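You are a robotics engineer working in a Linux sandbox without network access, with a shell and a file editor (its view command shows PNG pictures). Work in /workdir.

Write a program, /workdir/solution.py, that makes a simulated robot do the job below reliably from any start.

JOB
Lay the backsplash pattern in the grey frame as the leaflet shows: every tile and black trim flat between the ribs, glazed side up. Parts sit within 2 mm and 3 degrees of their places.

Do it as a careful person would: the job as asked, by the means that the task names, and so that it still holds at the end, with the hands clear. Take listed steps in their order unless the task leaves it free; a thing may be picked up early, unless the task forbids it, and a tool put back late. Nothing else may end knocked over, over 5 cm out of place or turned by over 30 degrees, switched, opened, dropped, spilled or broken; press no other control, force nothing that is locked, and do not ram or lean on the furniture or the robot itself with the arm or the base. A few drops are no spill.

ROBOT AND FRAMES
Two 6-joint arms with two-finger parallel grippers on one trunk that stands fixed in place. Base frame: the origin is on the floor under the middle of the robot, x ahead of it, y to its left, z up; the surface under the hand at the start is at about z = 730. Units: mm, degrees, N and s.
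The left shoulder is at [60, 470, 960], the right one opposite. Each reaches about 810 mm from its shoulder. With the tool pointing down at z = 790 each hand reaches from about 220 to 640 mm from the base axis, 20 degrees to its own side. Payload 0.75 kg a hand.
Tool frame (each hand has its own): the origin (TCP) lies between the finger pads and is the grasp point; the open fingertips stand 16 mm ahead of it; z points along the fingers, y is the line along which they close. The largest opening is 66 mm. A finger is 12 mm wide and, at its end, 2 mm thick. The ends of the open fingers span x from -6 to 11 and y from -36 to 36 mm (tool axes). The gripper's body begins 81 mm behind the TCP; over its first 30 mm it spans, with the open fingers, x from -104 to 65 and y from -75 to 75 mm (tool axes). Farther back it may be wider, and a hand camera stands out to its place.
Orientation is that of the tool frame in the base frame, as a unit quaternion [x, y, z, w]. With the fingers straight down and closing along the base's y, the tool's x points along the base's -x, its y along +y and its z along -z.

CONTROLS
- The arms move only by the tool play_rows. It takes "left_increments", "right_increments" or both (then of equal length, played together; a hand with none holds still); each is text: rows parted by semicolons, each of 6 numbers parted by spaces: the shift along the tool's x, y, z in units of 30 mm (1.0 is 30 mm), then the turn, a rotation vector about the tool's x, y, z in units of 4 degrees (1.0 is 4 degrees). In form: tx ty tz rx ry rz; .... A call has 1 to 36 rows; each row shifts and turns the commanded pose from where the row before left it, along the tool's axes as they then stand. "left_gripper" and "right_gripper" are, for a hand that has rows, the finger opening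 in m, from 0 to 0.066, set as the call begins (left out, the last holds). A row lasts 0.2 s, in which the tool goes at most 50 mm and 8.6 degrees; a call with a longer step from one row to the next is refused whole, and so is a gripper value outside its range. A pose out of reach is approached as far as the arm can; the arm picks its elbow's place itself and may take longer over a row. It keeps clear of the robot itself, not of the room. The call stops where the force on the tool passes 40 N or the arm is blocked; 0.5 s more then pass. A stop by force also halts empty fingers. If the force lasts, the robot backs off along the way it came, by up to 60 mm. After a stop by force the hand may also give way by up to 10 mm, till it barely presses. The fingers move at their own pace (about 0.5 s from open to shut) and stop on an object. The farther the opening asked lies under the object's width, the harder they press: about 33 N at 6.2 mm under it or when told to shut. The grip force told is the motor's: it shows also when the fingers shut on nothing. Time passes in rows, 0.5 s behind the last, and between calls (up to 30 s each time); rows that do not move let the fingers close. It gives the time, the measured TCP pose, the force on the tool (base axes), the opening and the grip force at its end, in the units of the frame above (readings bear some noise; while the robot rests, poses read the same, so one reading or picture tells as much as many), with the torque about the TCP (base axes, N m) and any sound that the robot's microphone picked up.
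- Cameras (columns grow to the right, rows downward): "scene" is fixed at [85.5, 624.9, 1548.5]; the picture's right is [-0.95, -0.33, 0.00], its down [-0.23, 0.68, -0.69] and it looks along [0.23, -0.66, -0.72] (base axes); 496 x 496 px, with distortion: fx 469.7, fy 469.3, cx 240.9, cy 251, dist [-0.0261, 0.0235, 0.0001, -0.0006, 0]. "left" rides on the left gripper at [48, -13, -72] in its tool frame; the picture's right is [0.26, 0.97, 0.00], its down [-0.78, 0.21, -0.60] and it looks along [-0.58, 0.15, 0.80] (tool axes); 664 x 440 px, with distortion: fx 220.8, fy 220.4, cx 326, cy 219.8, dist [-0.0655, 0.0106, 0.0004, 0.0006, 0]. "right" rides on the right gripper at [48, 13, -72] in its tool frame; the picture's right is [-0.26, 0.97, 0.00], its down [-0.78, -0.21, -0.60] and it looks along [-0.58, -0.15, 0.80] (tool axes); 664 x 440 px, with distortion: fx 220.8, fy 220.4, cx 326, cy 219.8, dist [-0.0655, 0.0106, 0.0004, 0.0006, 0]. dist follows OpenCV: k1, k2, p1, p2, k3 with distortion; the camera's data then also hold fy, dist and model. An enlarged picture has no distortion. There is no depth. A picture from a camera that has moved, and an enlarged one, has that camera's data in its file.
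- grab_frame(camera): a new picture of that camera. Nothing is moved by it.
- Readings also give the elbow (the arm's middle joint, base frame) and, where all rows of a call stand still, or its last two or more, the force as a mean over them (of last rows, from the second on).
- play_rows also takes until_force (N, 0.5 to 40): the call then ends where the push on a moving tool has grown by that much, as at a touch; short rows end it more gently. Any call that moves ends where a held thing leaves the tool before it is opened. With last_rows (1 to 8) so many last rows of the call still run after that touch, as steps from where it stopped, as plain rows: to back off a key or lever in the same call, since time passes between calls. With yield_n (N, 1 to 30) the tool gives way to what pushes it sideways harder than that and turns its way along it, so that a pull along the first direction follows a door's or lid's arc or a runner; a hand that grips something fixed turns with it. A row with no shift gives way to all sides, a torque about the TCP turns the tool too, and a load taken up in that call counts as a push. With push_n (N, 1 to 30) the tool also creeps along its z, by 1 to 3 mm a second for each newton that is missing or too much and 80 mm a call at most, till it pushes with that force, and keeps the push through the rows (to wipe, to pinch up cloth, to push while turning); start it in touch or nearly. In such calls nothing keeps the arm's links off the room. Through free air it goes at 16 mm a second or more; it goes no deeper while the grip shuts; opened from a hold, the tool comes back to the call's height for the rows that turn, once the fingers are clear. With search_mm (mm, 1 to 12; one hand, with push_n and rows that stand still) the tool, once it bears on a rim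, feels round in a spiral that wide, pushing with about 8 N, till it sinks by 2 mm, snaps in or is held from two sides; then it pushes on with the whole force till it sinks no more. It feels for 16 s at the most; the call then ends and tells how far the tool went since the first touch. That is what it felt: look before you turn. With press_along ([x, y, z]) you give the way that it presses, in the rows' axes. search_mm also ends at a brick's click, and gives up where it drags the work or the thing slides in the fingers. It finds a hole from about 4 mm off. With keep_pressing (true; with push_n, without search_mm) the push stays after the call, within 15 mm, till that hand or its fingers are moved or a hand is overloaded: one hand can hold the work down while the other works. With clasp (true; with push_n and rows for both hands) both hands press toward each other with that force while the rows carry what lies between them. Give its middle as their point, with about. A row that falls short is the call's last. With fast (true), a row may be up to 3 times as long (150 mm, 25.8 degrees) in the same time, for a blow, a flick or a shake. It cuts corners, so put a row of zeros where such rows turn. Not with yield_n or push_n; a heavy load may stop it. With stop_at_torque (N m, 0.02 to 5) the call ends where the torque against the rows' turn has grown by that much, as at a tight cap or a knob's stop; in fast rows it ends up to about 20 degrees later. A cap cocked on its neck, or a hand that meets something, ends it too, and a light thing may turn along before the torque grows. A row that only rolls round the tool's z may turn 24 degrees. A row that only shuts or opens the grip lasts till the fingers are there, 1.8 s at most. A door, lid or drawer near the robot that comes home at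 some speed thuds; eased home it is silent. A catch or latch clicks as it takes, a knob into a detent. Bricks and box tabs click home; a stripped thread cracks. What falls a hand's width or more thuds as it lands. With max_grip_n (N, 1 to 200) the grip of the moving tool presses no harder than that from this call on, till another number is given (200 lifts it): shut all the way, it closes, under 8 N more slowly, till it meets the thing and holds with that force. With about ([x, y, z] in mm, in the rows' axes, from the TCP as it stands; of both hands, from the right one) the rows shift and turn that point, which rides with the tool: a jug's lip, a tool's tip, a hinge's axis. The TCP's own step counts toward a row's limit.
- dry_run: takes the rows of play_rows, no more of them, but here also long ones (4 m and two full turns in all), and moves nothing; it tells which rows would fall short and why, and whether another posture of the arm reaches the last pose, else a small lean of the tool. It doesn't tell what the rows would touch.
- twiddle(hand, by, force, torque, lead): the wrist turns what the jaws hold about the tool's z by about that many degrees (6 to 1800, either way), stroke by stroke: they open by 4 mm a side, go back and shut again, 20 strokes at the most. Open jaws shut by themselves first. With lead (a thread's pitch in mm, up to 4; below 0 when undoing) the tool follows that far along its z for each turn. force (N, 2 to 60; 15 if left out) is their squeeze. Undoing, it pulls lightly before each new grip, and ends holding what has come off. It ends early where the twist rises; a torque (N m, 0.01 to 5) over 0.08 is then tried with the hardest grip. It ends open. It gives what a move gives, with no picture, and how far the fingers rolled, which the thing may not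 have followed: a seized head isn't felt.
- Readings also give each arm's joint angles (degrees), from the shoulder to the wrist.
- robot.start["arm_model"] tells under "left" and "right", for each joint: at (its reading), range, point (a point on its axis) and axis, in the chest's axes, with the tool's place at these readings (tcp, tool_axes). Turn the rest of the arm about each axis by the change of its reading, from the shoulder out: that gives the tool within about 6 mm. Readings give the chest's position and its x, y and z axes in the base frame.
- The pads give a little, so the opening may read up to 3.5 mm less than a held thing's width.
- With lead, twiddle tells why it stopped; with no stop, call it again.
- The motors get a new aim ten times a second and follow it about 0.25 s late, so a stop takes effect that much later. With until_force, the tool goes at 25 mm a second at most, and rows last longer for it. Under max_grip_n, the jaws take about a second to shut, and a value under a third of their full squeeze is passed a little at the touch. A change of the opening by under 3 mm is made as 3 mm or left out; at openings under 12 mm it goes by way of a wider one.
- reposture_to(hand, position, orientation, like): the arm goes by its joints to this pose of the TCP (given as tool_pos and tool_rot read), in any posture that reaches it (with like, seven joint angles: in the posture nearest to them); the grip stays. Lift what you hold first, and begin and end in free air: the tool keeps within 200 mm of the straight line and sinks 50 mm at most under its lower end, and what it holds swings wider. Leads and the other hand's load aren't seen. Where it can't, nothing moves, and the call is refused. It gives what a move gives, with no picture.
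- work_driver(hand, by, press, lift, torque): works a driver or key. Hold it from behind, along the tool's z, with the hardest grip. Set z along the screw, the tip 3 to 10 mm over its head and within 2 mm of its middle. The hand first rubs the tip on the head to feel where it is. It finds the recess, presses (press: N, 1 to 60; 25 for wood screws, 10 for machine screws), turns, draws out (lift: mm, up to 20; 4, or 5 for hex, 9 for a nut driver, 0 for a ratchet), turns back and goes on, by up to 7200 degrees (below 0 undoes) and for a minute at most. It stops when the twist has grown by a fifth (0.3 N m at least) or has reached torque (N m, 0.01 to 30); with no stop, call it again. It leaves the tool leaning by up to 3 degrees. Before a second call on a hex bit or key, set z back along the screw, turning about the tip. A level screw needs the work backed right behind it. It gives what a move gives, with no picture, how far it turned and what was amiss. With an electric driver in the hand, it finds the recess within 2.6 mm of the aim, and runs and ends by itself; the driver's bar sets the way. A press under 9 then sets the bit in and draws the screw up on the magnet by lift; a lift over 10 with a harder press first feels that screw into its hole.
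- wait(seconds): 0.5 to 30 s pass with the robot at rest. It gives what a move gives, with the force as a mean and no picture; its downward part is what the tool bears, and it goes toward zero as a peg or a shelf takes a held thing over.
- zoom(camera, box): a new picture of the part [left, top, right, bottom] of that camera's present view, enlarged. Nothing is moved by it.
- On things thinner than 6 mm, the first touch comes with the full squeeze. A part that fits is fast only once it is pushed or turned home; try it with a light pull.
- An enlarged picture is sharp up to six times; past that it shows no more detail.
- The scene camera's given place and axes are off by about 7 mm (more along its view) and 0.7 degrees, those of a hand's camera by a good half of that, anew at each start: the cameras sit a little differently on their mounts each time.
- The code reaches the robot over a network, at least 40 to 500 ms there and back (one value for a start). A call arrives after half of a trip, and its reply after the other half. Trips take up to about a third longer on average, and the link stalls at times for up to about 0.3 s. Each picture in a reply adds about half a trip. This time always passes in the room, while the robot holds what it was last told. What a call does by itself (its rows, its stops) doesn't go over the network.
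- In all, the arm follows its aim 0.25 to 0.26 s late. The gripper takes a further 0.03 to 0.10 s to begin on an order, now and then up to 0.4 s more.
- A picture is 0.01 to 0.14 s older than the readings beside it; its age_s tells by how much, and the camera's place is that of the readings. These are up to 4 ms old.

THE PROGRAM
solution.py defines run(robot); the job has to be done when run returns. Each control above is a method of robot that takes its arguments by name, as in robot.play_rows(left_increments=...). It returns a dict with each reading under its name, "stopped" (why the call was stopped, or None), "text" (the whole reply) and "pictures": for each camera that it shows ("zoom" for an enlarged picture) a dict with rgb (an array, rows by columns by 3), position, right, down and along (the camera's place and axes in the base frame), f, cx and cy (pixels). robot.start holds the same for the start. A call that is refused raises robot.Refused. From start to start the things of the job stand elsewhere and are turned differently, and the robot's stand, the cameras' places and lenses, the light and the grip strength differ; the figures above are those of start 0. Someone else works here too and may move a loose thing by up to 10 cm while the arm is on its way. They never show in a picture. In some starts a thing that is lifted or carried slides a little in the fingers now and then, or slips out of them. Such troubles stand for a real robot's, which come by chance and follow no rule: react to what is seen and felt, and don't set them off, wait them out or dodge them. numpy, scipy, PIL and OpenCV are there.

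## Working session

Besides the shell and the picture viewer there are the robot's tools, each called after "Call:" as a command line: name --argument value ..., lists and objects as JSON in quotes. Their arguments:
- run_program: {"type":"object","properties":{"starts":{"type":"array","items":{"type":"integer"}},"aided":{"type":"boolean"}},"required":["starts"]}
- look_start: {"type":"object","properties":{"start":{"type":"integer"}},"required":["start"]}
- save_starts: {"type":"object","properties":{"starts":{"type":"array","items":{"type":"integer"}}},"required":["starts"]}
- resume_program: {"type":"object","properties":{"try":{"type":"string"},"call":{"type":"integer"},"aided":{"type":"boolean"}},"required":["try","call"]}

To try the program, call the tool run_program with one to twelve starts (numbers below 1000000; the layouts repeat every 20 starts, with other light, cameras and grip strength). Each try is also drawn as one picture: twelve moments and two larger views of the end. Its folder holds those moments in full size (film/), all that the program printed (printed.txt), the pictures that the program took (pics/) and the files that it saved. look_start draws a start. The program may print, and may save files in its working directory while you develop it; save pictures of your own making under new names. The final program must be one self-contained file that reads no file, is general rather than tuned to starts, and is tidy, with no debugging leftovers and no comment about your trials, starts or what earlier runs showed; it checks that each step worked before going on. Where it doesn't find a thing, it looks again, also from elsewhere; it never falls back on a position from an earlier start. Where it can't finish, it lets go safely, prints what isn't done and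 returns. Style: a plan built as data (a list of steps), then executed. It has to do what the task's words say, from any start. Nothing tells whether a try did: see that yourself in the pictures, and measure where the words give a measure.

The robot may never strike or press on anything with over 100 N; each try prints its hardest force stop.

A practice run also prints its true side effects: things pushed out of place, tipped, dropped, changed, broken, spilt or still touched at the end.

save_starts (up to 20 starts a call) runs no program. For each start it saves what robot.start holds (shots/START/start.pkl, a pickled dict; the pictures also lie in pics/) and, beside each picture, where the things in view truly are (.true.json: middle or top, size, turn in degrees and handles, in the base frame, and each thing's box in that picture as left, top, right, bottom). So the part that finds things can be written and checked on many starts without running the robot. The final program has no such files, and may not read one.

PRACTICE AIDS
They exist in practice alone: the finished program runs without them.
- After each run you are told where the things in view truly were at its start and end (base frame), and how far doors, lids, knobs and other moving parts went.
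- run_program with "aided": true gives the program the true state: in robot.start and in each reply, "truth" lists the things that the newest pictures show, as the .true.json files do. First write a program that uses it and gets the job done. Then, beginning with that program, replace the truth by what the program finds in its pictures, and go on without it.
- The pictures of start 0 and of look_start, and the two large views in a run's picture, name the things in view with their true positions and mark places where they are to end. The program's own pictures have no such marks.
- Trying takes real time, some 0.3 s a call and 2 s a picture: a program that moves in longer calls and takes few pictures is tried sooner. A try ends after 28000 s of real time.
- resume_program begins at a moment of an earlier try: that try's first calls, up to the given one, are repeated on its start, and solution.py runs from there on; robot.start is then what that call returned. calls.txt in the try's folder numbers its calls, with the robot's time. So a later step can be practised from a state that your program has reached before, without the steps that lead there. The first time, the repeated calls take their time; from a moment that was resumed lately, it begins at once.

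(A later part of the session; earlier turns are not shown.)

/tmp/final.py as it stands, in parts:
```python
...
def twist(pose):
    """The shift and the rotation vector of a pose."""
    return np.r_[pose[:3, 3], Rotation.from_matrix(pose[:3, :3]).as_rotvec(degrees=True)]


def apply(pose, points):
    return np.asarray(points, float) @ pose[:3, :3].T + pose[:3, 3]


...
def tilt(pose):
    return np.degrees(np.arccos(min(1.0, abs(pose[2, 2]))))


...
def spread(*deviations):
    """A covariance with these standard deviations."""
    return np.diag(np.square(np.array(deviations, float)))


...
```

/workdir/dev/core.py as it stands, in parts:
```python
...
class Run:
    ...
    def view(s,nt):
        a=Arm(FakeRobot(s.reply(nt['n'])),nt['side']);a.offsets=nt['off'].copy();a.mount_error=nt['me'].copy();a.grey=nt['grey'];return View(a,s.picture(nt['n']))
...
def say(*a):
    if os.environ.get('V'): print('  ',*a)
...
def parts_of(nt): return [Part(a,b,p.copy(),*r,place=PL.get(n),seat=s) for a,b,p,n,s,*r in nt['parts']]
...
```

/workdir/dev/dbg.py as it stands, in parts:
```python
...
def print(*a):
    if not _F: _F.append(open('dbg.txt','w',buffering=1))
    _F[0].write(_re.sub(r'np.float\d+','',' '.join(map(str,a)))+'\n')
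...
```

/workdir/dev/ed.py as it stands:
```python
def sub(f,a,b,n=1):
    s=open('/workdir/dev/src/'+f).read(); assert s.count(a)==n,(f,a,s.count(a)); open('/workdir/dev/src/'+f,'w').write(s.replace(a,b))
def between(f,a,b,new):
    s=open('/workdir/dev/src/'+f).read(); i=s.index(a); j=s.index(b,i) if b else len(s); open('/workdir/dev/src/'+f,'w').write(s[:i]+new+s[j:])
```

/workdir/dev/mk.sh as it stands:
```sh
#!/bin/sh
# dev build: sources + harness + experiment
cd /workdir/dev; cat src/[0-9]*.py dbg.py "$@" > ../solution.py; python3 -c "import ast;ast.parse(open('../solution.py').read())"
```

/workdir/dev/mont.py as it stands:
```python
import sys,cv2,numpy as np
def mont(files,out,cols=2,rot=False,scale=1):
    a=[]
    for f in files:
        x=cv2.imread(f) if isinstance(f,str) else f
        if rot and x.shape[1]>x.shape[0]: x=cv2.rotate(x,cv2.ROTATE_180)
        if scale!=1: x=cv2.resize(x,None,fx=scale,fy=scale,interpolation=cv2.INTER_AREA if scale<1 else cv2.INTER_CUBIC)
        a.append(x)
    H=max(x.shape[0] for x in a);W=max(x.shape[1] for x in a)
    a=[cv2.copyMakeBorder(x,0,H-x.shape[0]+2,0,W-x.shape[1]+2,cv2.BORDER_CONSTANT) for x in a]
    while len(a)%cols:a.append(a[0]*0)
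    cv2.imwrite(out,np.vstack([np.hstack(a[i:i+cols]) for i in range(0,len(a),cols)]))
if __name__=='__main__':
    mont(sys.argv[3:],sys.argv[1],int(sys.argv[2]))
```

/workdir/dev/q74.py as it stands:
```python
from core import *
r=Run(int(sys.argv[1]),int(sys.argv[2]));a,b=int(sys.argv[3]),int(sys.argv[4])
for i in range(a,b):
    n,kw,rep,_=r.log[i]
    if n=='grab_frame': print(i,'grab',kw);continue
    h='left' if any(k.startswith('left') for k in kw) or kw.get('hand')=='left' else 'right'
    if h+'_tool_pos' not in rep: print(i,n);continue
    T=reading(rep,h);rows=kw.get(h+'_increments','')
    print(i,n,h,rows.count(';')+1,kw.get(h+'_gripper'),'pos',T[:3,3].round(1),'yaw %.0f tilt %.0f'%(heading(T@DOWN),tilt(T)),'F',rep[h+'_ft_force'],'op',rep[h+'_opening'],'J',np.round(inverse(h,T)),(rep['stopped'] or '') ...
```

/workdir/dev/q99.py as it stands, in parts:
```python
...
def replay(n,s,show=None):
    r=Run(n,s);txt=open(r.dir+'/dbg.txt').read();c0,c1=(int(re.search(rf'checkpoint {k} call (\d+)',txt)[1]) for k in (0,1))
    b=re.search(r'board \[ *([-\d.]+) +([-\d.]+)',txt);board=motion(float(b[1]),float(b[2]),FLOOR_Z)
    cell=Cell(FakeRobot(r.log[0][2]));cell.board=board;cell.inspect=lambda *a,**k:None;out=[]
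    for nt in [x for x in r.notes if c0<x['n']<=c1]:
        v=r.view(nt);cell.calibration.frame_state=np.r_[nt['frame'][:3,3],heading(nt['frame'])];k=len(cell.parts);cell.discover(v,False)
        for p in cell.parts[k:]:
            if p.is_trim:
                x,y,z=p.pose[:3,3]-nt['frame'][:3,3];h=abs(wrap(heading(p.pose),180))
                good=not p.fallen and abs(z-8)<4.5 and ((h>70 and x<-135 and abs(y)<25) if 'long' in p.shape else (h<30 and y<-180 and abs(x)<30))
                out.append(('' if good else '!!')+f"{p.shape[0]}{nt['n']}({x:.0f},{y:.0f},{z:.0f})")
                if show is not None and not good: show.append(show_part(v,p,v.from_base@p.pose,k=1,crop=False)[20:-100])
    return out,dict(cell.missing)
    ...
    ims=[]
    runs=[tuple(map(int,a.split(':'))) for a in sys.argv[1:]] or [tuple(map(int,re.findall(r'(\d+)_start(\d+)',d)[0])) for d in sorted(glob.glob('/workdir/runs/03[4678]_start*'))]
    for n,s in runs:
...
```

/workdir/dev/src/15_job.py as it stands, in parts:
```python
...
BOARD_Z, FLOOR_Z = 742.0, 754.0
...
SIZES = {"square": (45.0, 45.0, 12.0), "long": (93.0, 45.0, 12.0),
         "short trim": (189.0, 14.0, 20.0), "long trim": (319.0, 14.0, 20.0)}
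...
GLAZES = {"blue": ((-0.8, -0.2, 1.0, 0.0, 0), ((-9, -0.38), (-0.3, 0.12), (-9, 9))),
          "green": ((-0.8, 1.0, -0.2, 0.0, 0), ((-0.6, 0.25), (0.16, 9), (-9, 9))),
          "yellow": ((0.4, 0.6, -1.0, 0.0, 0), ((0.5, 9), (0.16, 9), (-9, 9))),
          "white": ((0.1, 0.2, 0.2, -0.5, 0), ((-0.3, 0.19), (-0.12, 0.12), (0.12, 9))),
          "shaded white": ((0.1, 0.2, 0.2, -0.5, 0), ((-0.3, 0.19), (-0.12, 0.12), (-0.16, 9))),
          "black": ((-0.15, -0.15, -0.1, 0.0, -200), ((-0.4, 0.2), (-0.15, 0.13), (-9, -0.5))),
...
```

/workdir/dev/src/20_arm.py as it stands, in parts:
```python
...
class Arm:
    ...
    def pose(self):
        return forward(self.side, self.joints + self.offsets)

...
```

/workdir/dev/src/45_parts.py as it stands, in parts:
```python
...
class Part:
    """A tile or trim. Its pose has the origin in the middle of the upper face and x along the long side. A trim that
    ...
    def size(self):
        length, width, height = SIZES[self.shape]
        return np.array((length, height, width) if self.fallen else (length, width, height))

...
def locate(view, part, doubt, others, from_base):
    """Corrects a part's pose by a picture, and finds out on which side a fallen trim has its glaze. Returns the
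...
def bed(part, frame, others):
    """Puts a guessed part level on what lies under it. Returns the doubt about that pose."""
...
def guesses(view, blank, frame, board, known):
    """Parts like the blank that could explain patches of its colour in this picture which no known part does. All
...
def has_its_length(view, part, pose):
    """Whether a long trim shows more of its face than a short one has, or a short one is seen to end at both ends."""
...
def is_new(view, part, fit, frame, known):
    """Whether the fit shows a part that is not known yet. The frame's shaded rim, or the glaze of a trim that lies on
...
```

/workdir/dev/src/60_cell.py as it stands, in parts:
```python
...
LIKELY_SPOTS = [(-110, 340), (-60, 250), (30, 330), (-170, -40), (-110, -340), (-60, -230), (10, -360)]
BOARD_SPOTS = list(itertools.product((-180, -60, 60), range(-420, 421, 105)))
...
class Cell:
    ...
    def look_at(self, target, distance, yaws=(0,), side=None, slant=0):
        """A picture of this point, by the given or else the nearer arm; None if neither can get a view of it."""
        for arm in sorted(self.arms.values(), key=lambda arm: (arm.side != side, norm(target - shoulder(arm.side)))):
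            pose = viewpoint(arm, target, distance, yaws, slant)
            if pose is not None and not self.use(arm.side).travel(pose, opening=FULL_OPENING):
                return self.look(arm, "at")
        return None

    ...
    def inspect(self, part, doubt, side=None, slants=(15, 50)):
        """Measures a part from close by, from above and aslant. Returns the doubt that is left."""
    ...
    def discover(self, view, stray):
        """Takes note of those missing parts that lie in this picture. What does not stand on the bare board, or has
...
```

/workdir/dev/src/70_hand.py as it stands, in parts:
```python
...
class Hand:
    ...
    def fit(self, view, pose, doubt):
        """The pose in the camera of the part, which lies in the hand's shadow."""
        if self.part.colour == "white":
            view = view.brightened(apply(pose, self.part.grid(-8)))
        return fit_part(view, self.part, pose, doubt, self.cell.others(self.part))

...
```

```bash
cd /workdir/dev; (python3 q99.py $(ls -d ../runs/038_start* | sed 's/.*038_start/38:/') 2>&1 | cut -c1-200 > /tmp/o1 &) ; cat > q100.py <<'E'
# stray trims that were accepted in the logs: does the new length test pass in the picture that found them?
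from core import *
import re
for d in sorted(glob.glob('/workdir/runs/03[0-7]_start*')):
    n,s=map(int,re.findall(r'(\d+)_start(\d+)',d)[0])
    try: r=Run(n,s)
    except Exception: continue
    ns=r.notes
    for k in range(3,len(ns)-1):
        a,b=ns[k],ns[k+1]
        if len(b['parts'])>len(a['parts']) and a['n']>100 and 'trim' in b['parts'][-1][1]:
            p=parts_of(b)[-1];res=[]
            for nt in ns[k-2:k+1]:
                v=r.view(nt);q=replace(p);ps=parts_of(nt);fit=locate(v,q,spread(5,4,2,.1,1,2),ps,v.from_base)
                res.append('-' if not fit else f"{fit.agreeing}/{fit.visible}:{'ok' if has_its_length(v,q,fit.pose) else 'NO'}")
            print(n,s,a['n'],p.shape,p.fallen,twist(inv(b['frame'])@p.pose)[:3].round(),*res,flush=True)
E
python3 q100.py 2>&1 | tail -50; sleep 20; cat /tmp/o1
```

```text
36 2005 727 short trim 0 [-80. -47.  33.] 124/148:ok 141/148:ok 137/146:ok
36 2009 649 short trim -1 [ -19. -232.    0.] 147/152:ok 145/152:ok 128/152:ok
36 2009 744 short trim -1 [ -70. -130.   26.] 149/152:ok 149/152:ok 141/152:ok
36 2009 846 long trim 0 [-202.   -1.    8.] 238/238:ok 227/234:ok 178/203:ok
36 2009 867 long trim 1 [-220.   -1.    2.] 231/238:ok 232/238:ok -
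36 2010 876 long trim 0 [26. 24. 32.] 238/238:ok 209/234:ok 227/234:ok
36 2010 1070 short trim 0 [-75. -68.  33.] 123/148:ok 143/148:ok 144/148:ok
36 2012 635 short trim 0 [-50. -81.  33.] 137/152:ok 140/148:ok 147/148:ok
36 2013 813 short trim 0 [-73.   1.  32.] 146/152:NO 137/148:ok 125/146:ok
36 2013 876 short trim 0 [ -12. -210.    9.] 152/152:ok 143/148:ok 89/148:ok
37 2022 619 long trim 1 [-143.   15.    8.] 121/141:ok 185/202:ok -
37 2022 974 long trim 1 [-140.   22.    2.] 233/237:ok 131/134:ok -
37 2022 1340 long trim 1 [-132.  138.    3.] 231/238:ok 232/238:ok -
37 2022 1744 short trim 0 [ -10. -210.    9.] 129/148:ok 143/148:ok 92/148:ok
37 2022 1749 long trim 0 [-110.  104.   31.] - 212/234:ok 214/234:ok
37 2022 1821 short trim 0 [ -10. -254.    9.] 69/76:NO 144/148:ok 148/148:ok
37 2024 677 long trim 0 [-158.    2.    9.] 200/211:ok 222/234:ok 207/234:ok
37 2024 754 short trim 0 [-75. -48.  33.] 143/148:ok 139/148:ok 137/146:ok
37 2024 817 short trim -1 [ -31. -206.    2.] 142/152:ok 148/152:ok 144/152:ok
37 2024 905 long trim 0 [-81.  21.  38.] 214/221:ok 214/230:ok 219/229:ok
37 2026 594 long trim 0 [-50. -10.  34.] 194/214:ok 214/234:ok 225/234:ok
37 2026 615 long trim 0 [-51. -10.  33.] 228/238:ok 217/234:ok 222/234:ok
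37 2026 675 short trim 0 [  -7. -207.    9.] 107/107:NO 144/148:ok -
37 2026 738 short trim -1 [  -8. -184.    2.] 110/114:NO 148/152:ok 142/152:ok
37 2026 762 short trim -1 [  12. -128.   31.] 149/152:ok 148/152:ok 140/152:ok
37 2028 508 long trim 1 [-93. -50.  27.] 232/238:ok 228/238:ok -
37 2028 530 long trim 1 [-181.    1.    2.] 234/238:ok 162/165:ok -
37 2028 609 short trim 0 [ -10. -210.    9.] 124/138:ok 142/148:ok 89/148:ok
37 2028 637 short trim 0 [ -86. -251.    9.] 130/148:ok 143/148:ok 148/148:ok
37 2028 796 short trim 0 [ -14. -176.    9.] 127/136:ok 93/148:ok 118/148:ok
37 2028 1389 short trim 0 [  6. 159.  36.] 132/144:ok 135/146:ok 139/145:ok
37 2028 1404 short trim 0 [  6. 159.  36.] 141/150:ok 136/146:ok 140/145:ok
37 2028 1427 short trim 1 [-176.   61.   10.] 27/29:NO 119/143:NO -
37 2028 2020 short trim 0 [  6. 160.  36.] 132/144:ok 138/145:ok 141/143:ok
37 2028 2035 short trim 0 [  7. 159.  35.] 144/150:ok 136/145:ok 141/146:ok
37 2028 2050 short trim 0 [ 18. 153.  21.] 71/87:ok - -
37 2028 2125 short trim 0 [-15. 174.  16.] 56/65:NO 60/93:ok -
37 2028 2172 short trim 0 [ 15. 173.  16.] 55/67:NO 62/88:ok -
37 2028 2249 short trim 0 [-15. 174.  16.] 56/60:NO 61/93:ok -
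37 2028 2290 short trim 0 [ 15. 173.  16.] 54/67:NO 61/87:ok -
37 2028 2340 short trim 0 [ 19. 173.  17.] 56/71:NO 59/89:ok -
37 2030 627 long trim 0 [-85.  25.  33.] 213/228:ok 224/234:ok 234/234:ok
37 2030 690 short trim 0 [ -40. -202.   14.] 59/65:ok 60/62:ok 59/60:ok
37 2030 761 short trim 0 [ -33. -241.    9.] 141/148:ok 142/148:ok 148/148:ok
37 2030 791 short trim 0 [ -37. -180.    9.] 98/110:NO 94/148:ok 122/148:ok
37 2030 828 short trim 0 [ -27. -120.   33.] 89/94:NO 139/148:ok 145/148:ok
37 2031 685 short trim 0 [-96. 111.  33.] 125/148:NO 129/148:NO 128/148:NO
37 2034 1220 short trim 0 [ -10. -255.    9.] 147/148:ok 145/148:ok 148/148:ok
37 2034 1236 short trim 0 [  -9. -209.    9.] 133/144:ok 145/148:ok 93/148:ok
37 2034 1250 short trim 0 [  -9. -210.    9.] 134/144:ok 144/148:ok 91/148:ok
```

```bash
cd /workdir/dev; cat /tmp/o1; for x in 2041:483 2044:149 2045:231 2049:432; do s=${x%:*}; c=${x#*:}; echo "== $x"; grep -A9 "call $c " ../runs/038_start$s/dbg.txt | grep -v locate | cut -c1-170; done; echo; grep -A16 "call 508 " ../runs/038_start2045/dbg.txt | grep -v "locate\|frame" | cut -c1-200;  grep -A75 "call 230 " ../runs/038_start2027/dbg.txt | grep -v "locate\|frame\|part" | cut -c1-200
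```

```text
38 2020 l27(-158,-1,7) l27(-202,-2,7) s35(-11,-257,10) s35(-11,-211,10) {}
38 2027 l26(-158,0,9) l26(-202,0,9) s31(-11,-256,9) s31(-11,-210,9) {}
38 2034 l27(-161,2,10) l27(-205,2,10) {('black', 'short trim'): 2}
38 2037 l27(-164,-4,9) l27(-207,-5,9) s37(-20,-257,9) s37(-19,-211,9) {}
38 2041 l27(-158,2,8) l27(-202,2,8) s35(-11,-266,8) s35(-12,-210,8) {}
38 2042 l26(-158,-2,9) l26(-201,-1,9) s31(-10,-255,9) s31(-10,-209,9) {}
38 2043 !!s27(-125,-46,17) l27(-160,-1,8) l27(-204,-2,8) s35(-8,-254,11) {}
38 2044 l26(-158,-2,8) l26(-201,-2,8) s31(-10,-256,8) s31(-9,-210,8) {}
38 2045 l26(-159,-3,8) l26(-203,-4,8) s31(-7,-255,8) s31(-7,-209,8) {}
38 2046 l27(-159,-0,8) l27(-202,-1,7) s31(6,-270,8) s31(-10,-209,8) {}
38 2049 l27(-159,2,8) l27(-202,2,8) s31(-15,-257,9) s31(-14,-211,9) {}
38 2051 l26(-160,-2,9) l26(-203,-3,9) s31(-10,-256,9) s31(-10,-210,9) {}
== 2041:483
   STEP green long tile at row 3, column 4 lay right 16/0/0/5.0 call 483 (array([ 1, -1]), 13, 0, (3.5))
   frame right 533 533 moved [-0.11  0.2  -0.97 -0.16 -0.2  -0.07]
   part 109 109 moved [ 0.83 -0.42 -0.39 -0.29  0.28  0.34] 452.0
   frame right 406 407 moved [ 0.14  0.12 -0.38 -0.08 -0.14 -0.15]
   part 99 99 moved [-0.17 -0.09  0.15 -0.06  0.15 -0.03] 540.0
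   grasp miss [-3.56 -3.52 -3.36  0.7  -0.47 -0.29]
green long tile at row 3, column 4: the fingers did not come down beside the part
   frame right 1161 1236 moved [-0.89  0.07  0.94 -0.    0.13 -0.02]
   frame left 808 878 moved [-0.43 -0.09 -0.45  0.03  0.02 -0.01]
== 2044:149
   STEP blue square tile at row 1, column 3 lay left 27/0/0/5.0 call 149 (array([-1,  1]), 13, 0, (3.5))
   frame left 390 402 moved [-0.08 -0.23 -0.02 -0.23 -0.11  0.11]
   part 84 84 moved [ 1.16  1.06  0.34 -0.34 -1.15 -0.  ] 267.0
   frame left 341 349 moved [ 0.02 -0.16 -0.01 -0.11 -0.07 -0.02]
   part 84 84 moved [-0.19  0.01 -0.11 -0.11 -0.09 -0.17] 253.0
   grasp miss [ 2.76  2.48  3.09 -0.32  0.52  0.08]
blue square tile at row 1, column 3: the fingers did not come down beside the part
   frame left 721 815 moved [-0.31  0.76  0.29  0.2  -0.13  0.05]
   frame right 400 429 moved [-0.05  0.    0.2   0.03 -0.1  -0.09]
== 2045:231
   STEP white long tile at row 2, column 1 lay left 0/0/0/5.0 call 231 (array([ 1, -1]), 13, -90, (3.5))
   part 116 116 moved [-13.54 -27.57  -2.4   -0.26   0.09  -4.21] 393.0
   part 132 132 moved [-0.31 -0.22 -0.18  0.24  0.16  0.05] 445.0
   grasp miss [ 0.68  4.67  7.51 -0.03  0.31 -0.36]
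white long tile at row 2, column 1: the fingers did not come down beside the part
   frame left 869 941 moved [-0.77 -0.74  0.79  0.09  0.29 -0.05]
   frame left 0 0 moved [ 0.  0.  0. -0.  0. -0.]
   frame left 0 0 moved [-0.  0.  0.  0. -0. -0.]
== 2049:432
   STEP green long tile at row 3, column 4 lay left 31/0/0/5.0 call 432 (array([ 1, -1]), 13, 0, (3.5))
   part 132 132 moved [ 1.16  1.74  0.57 -0.36 -0.24  0.03] 588.0
   part 132 132 moved [-0.23  0.18 -0.13 -0.01 -0.03 -0.02] 613.0
   grasp miss [-4.96 -3.25 -0.91  0.23 -0.5  -0.24]
green long tile at row 3, column 4: the fingers did not come down beside the part
   frame left 1210 1238 moved [-0.66 -1.18  0.08  0.01 -0.15 -0.08]
   frame left 90 92 moved [ 0.95  0.27  0.53 -0.14  0.03  0.02]
   frame left 113 113 moved [ 0.72  1.    0.52 -0.05 -0.16  0.02]

   STEP far trim lay left 0/0/0/6.5 call 508 (array([ 1, -1]), 12, -90, (111.64999999999999))
   part 166 167 moved [-0.23 -0.22 -0.    0.    0.01 -0.1 ] 7.0
   part 166 166 moved [ 0.62 -0.15  0.14 -0.    0.01 -0.01] 7.0
   grasp miss [-0.5   1.25 -0.64 -0.01 -0.23 -0.05]
   held 52 52 moved [-0.    0.13 -0.    0.   -0.02  0.17] 13.4
   held 52 52 moved [-0.   -0.03 -0.01 -0.01  0.04  0.01] 13.4
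   gap above [112.99   1.06   7.65]
   gap landed [114.36   1.52  -0.38] [-0.48  0.37 -0.08] [-0.03 -0.36 -0.81  0.28 -0.57 -0.27]
   gap across [114.62  -0.98  -0.22] [-114.03   -5.33    4.64   12.1     1.71    0.24] [-0.43 -2.46  0.56 -0.08 -0.44 -0.09]
   STEP blue square tile at row 1, column 1 lay left 22/0/0/5.0 call 230 (array([1, 1]), 13, 0, (3.5))
   grasp miss [-0.27 -0.21 -0.29 -0.09 -0.06  0.49]
   held 62 62 moved [-0.15  0.12 -0.25 -0.    0.02  0.17] 43.7
   held 62 62 moved [ 0.01  0.09 -0.07 -0.07  0.16  0.04] 43.7
   gap above [4.21 2.53 9.05]
   held 62 62 moved [-0.1  -0.    0.14  0.05 -0.06  0.01] 43.7
   gap landed [ 1.31  4.95 -0.74] [-0.75 -0.82 -0.39] [-0.13 -0.07 -0.6   0.43  0.14 -0.16]
   gap [-0.01  2.21 -0.97] aimed [-0.7   1.95 -0.24] [-0.34  0.1  -0.12] [-0.08 -0.17 -1.38  0.63  0.39 -0.29]
   gap [ 0.01  2.08 -0.97] aimed [-0.21 -0.7  -0.47] [ 0.05  0.   -0.28] [ 0.27 -2.55  0.09  0.02 -0.47  0.18]
   gap [ 0.12  1.98 -0.57] aimed [-0.2  -1.5  -0.47] [ 0.05  0.   -0.28] [ 0.34 -2.56  0.18 -0.49 -0.55  0.52]
   gap [-0.31  1.96 -0.2 ] aimed [-0.2  -2.3  -0.07] [-0.08 -0.08 -0.67] [ 0.31 -2.54  0.08 -0.17 -0.29 -0.03]
   gap [1.06 0.95 1.17] aimed [-0.51 -3.1   0.3 ] [-0.11  0.13 -0.53] [ 0.33 -2.23 -0.28  0.37  0.03 -0.17]
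   gap [0.19 1.2  1.18] aimed [-0.7 -0.2  0.8] [ 0.05  0.12 -0.28] [ 0.14 -0.23 -1.02  0.14 -0.03 -0.02]
   gap [-0.67  1.43  0.8 ] aimed [-0.2 -0.7  0.8] [-0.01 -0.33 -0.56] [ 0.18 -2.29 -0.45  0.11  0.17 -0.22]
   gap [0.11 0.96 1.31] aimed [-0.87 -1.5   0.8 ] [ 0.22 -0.09 -0.49] [ 0.31 -0.16 -1.19 -0.09  0.25  0.06]
   held 62 62 moved [-0.08 -0.1   0.1   0.16  0.08  0.05] 43.7
   gap seated [ 0.98 -0.38  2.19]
   gap [-0.45  1.72  0.33] aimed [-0.7  -0.58  0.8 ] [-0.24  0.07 -0.01] [ 0.15 -0.47 -0.72 -0.14 -0.46  0.46]
   gap above [3.39 1.5  8.66]
   held 62 62 moved [-0.02 -0.01  0.01  0.04 -0.03  0.01] 43.7
   gap landed [0.84 2.24 2.74] [ 0.13 -0.53 -0.34] [-0.04 -0.28 -0.2  -0.39 -0.18  0.12]
   gap [-0.41  1.23  0.05] aimed [-0.7 -0.7  0.8] [-0.1  -0.09 -0.35] [ 0.12 -0.34 -1.14 -0.03  0.19  0.03]
   gap [-0.51  1.13  0.05] aimed [-0.61 -0.7   0.55] [-0.1  -0.09 -0.35] [ 0.11 -0.35 -1.08  0.39  0.13 -0.38]
   gap [-0.38  0.67  1.14] aimed [-0.71 -1.5   0.55] [ 0.07 -0.11 -0.09] [ 0.25 -2.46 -1.   -0.02 -0.14  0.23]
   gap [-1.52  0.61  2.3 ] aimed [-0.58 -1.1   0.8 ] [-0.18 -0.19 -0.51] [ 0.02 -2.38 -0.34  0.11  0.   -0.24]
   gap [-1.85 -0.13  2.44] aimed [-1.5 -0.2  0.8] [-0.24 -0.25  0.17] [ 0.03 -0.04 -1.27  0.27  0.14  0.14]
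   gap [-1.81 -0.13  2.46] aimed [-1.5  -0.33  0.  ] [-0.13 -0.03  0.21] [ 0.03 -0.16 -0.79  0.2  -0.47  0.62]
   held 62 62 moved [-0.03  0.01 -0.    0.05  0.09  0.05] 43.7
   gap seated [-1.39 -0.11  2.46]
   STEP blue square tile at row 1, column 1 shove left 30/0/40.1/7.0 call 279 -6.607275399128071
   grasp miss [ 1.78 -0.01 -0.25  0.14  0.24  0.12]
   shoved [-4.36  0.67 -0.97] [-0.31 -2.43  0.43  0.92 -0.5  -0.76]
   STEP blue square tile at row 1, column 1 shove left 30/0/40.1/7.0 call 289 -5.977895715842465
   grasp miss [ 0.84  0.54  0.32 -0.23  0.06  0.01]
   shoved [-3.55  0.37 -0.84] [-0.23 -2.27 -0.05  0.34 -0.17 -0.22]
   STEP blue square tile at row 1, column 1 shove left 30/0/40.1/7.0 call 303 -4.992600816422737
   grasp miss [ 0.94 -0.37 -0.69 -0.05  0.26  0.17]
   shoved [-5.47  0.08 -2.2 ] [-0.2  -2.16 -0.14  0.48 -0.35 -0.14]
   STEP blue square tile at row 1, column 1 put_down left 8/0/-12/3.5 call 315 
```

```bash
cd /workdir/dev; python3 - <<'E'
from ed import *
between('60_cell.py','''    def discover(self, view, stray):''','''        say("survey missing"''','''    def discover(self, view, stray):
        """Takes note of those missing parts that lie in this picture: the ones that stand on the bare board or, after
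        a close look, strays in any position."""
        for fallen, shape, colour in itertools.product(range(1 + stray), SIZES, GLAZES):
            blank = Part(colour, shape, None, fallen, stray)
            wanted = blank.kind in self.missing and (blank.is_trim or not fallen)
            for part in guesses(view, blank, self.frame, self.board, self.parts) if wanted else ():
                if part.kind not in self.missing:
                    break
                doubt = bed(part, self.frame, self.parts)
                fit = locate(view, part, doubt, self.parts, view.from_base)
                on_bare_board = part.pose[2, 3] < BOARD_Z + part.size[2] + 3 and tilt(part.pose) < 3
                if fit and (stray or on_bare_board) and is_new(view, part, fit, self.frame, self.parts):
                    with suppress(Failure):
                        if stray:
                            self.inspect(part, doubt)
                        say("   found", part.colour, part.shape, part.fallen, twist(part.pose))  # DEV
                        self.parts.append(part)

    def survey(self, lost=None):
        """Looks over the board until every part is accounted for, first of all where this one was lost."""
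        spots = [apply(self.frame, (*spot, 0)) for spot in LIKELY_SPOTS + BOARD_SPOTS]
        looks = []
        if lost:
            near = np.array([*lost.pose[:2, 3], FLOOR_Z])
            spots.sort(key=lambda spot: norm(spot - near))
            looks = [(near, distance, lost.view_yaws, None, slant) for distance, slant in ((240, 0), (300, 20))]
        for number, look in enumerate(looks + [(spot, 330, yaws) for yaws in ((0,), (90, -90)) for spot in spots]):
            view = self.missing and self.look_at(*look)
            if view:
                self.discover(view, stray=bool(lost or self.laid) or number >= len(LIKELY_SPOTS))
''')
E
python3 q74.py 038 2045 232 240 | cut -c1-210; python3 q74.py 038 2044 153 165 | cut -c1-150;  python3 q74.py 038 2049 436 448 | cut -c1-150; grep -h "checkpoint 1 " ../runs/03[468]_start*/dbg.txt | awk '{printf "%s ",$4}'
```

```text
232 play_rows left 16 0.059 pos [530.8 445.2 801. ] yaw 1 tilt 2 F [1.8, -0.2, 3.1] op 59.2 J [-4. 35. 90.  2. 54. -5.]   []
233 grab {'camera': 'left'}
234 play_rows left 2 None pos [517.5 414.2 777.2] yaw -3 tilt 1 F [3.0, 0.1, 3.4] op 59.2 J [-7. 36. 93.  1. 49. -5.]   []
235 grab {'camera': 'left'}
236 play_rows left 3 None pos [517.8 414.2 768.9] yaw -4 tilt 1 F [-12.3, 1.5, 10.7] op 59.2 J [-7. 37. 93.  1. 49. -4.]   []
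237 play_rows left 1 None pos [518.7 414.8 774.9] yaw -4 tilt 2 F [8.6, -0.9, -5.0] op 59.2 J [-8. 37. 93.  2. 49. -5.]   []
238 play_rows left 2 None pos [518.  414.1 768.9] yaw -4 tilt 2 F [-0.4, 1.7, 15.4] op 58.9 J [-7. 37. 93.  2. 48. -4.]   []
239 play_rows left 1 None pos [517.  414.3 771.4] yaw -4 tilt 1 F [-0.9, 0.0, -5.7] op 59.2 J [-7. 37. 93.  1. 49. -5.]   []
153 play_rows left 1 None pos [518.5  -2.2 801.7] yaw -43 tilt 29 F [0.9, -1.2, 2.7] op 58.8 J [-46.  55.  56.  -2.  40.  -1.]   []
154 grab {'camera': 'left'}
155 play_rows left 3 None pos [517.9  -1.5 788.9] yaw -43 tilt 30 F [0.8, -1.5, 2.8] op 58.8 J [-46.  56.  57.  -2.  37.  -1.]   []
156 play_rows left 2 None pos [515.4  -0.7 790.4] yaw -43 tilt 29 F [2.4, -2.0, -3.5] op 58.8 J [-46.  56.  56.  -2.  39.  -1.]   []
157 play_rows left 1 None pos [516.9  -2.2 790.6] yaw -43 tilt 30 F [3.1, -1.5, 1.9] op 58.8 J [-46.  56.  57.  -2.  38.  -1.]   []
158 play_rows left 1 None pos [514.4   1.1 788.7] yaw -43 tilt 28 F [6.9, -6.8, -4.9] op 58.8 J [-46.  56.  57.  -1.  39.  -1.]   []
159 play_rows left 1 None pos [516.9  -3.  792.5] yaw -43 tilt 30 F [-6.8, 7.5, 3.0] op 58.8 J [-46.  56.  57.  -2.  38.  -1.]   []
160 play_rows left 1 None pos [514.8  -2.6 792.1] yaw -43 tilt 29 F [11.1, -9.6, -4.3] op 58.8 J [-46.  55.  57.  -1.  38.  -1.]   []
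161 play_rows left 1 None pos [517.5  -4.5 793.5] yaw -43 tilt 30 F [-4.7, 5.1, 3.3] op 58.8 J [-46.  56.  57.  -2.  37.  -1.]   []
162 play_rows left 1 None pos [516.5  -4.3 796.3] yaw -43 tilt 30 F [5.9, -7.6, -4.5] op 58.8 J [-46.  55.  57.  -2.  38.  -1.]   []
163 play_rows left 2 None pos [514.5  -1.2 787.2] yaw -43 tilt 30 F [0.7, -2.2, 3.4] op 58.8 J [-46.  55.  58.  -2.  37.  -1.]   []
164 play_rows left 2 None pos [516.8   0.2 792.6] yaw -43 tilt 29 F [1.9, -1.2, -5.1] op 58.8 J [-45.  55.  57.  -2.  38.  -1.]   []
436 grab {'camera': 'left'}
437 play_rows left 2 None pos [584.9 277.9 765.6] yaw 7 tilt 32 F [-2.3, 0.1, 2.9] op 59.3 J [-28.  45.  86.  43.  33. -70.]   []
438 play_rows left 3 None pos [585.3 277.4 777.4] yaw 8 tilt 32 F [5.3, -2.2, -5.6] op 59.3 J [-28.  43.  87.  42.  33. -69.]   []
439 play_rows left 2 None pos [584.5 276.7 767. ] yaw 8 tilt 32 F [-4.0, 1.9, 2.2] op 59.3 J [-28.  44.  87.  43.  33. -70.]   []
440 play_rows left 2 None pos [585.7 275.5 777.5] yaw 7 tilt 32 F [4.5, -2.6, -4.7] op 59.3 J [-28.  43.  87.  42.  33. -69.]   []
441 play_rows left 2 None pos [592.4 273.2 776. ] yaw 8 tilt 33 F [-6.2, 3.5, 3.0] op 59.3 J [-28.  44.  86.  44.  32. -71.]   []
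442 play_rows left 2 None pos [585.9 276.6 779.8] yaw 8 tilt 32 F [6.7, -3.4, -5.6] op 59.3 J [-28.  43.  87.  43.  33. -70.]   []
443 play_rows left 2 None pos [591.5 274.  775.6] yaw 8 tilt 33 F [-6.6, 3.4, 2.3] op 59.3 J [-28.  44.  86.  44.  32. -71.]   []
444 play_rows left 2 None pos [585.4 276.4 776.5] yaw 7 tilt 32 F [7.8, -3.6, -5.3] op 59.3 J [-28.  43.  87.  42.  33. -69.]   []
445 play_rows left 2 None pos [589.8 274.4 772.3] yaw 8 tilt 33 F [-3.8, 3.0, 3.3] op 59.3 J [-28.  44.  86.  43.  32. -70.]   []
446 play_rows left 2 None pos [585.  276.6 775.9] yaw 7 tilt 32 F [7.2, -4.4, -5.9] op 59.3 J [-28.  43.  87.  43.  33. -70.]   []
447 play_rows left 2 None pos [590.2 274.5 771.9] yaw 8 tilt 33 F [-4.9, 1.6, 2.0] op 59.3 J [-28.  44.  86.  43.  33. -70.]   []
31 31 31 31 31 120 126 31 43 35 31 41 31 31 31 49 31 31 31 68 31 31 35 31 39 85 70 31 50 31 31 31 31 31 
```

```bash
cd /workdir/dev; sed -i 's/cell.discover(v,False)/cell.discover(v,False)/' q99.py; python3 q99.py 38:2043 38:2020 37:2030 34:380; ./mk.sh
```

```text
38 2043 l27(-160,-1,8) l27(-204,-2,8) s35(-8,-254,11) s35(-8,-208,11) {}
38 2020 l27(-158,-1,7) l27(-202,-2,7) s35(-11,-257,10) s35(-11,-211,10) {}
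37 2030 l26(-167,10,8) l26(-211,11,8) s29(-20,-248,8) {('black', 'short trim'): 1}
34 380 l27(-158,-0,8) l27(-202,-1,7) s35(-12,-257,10) s35(-12,-211,10) {}
```

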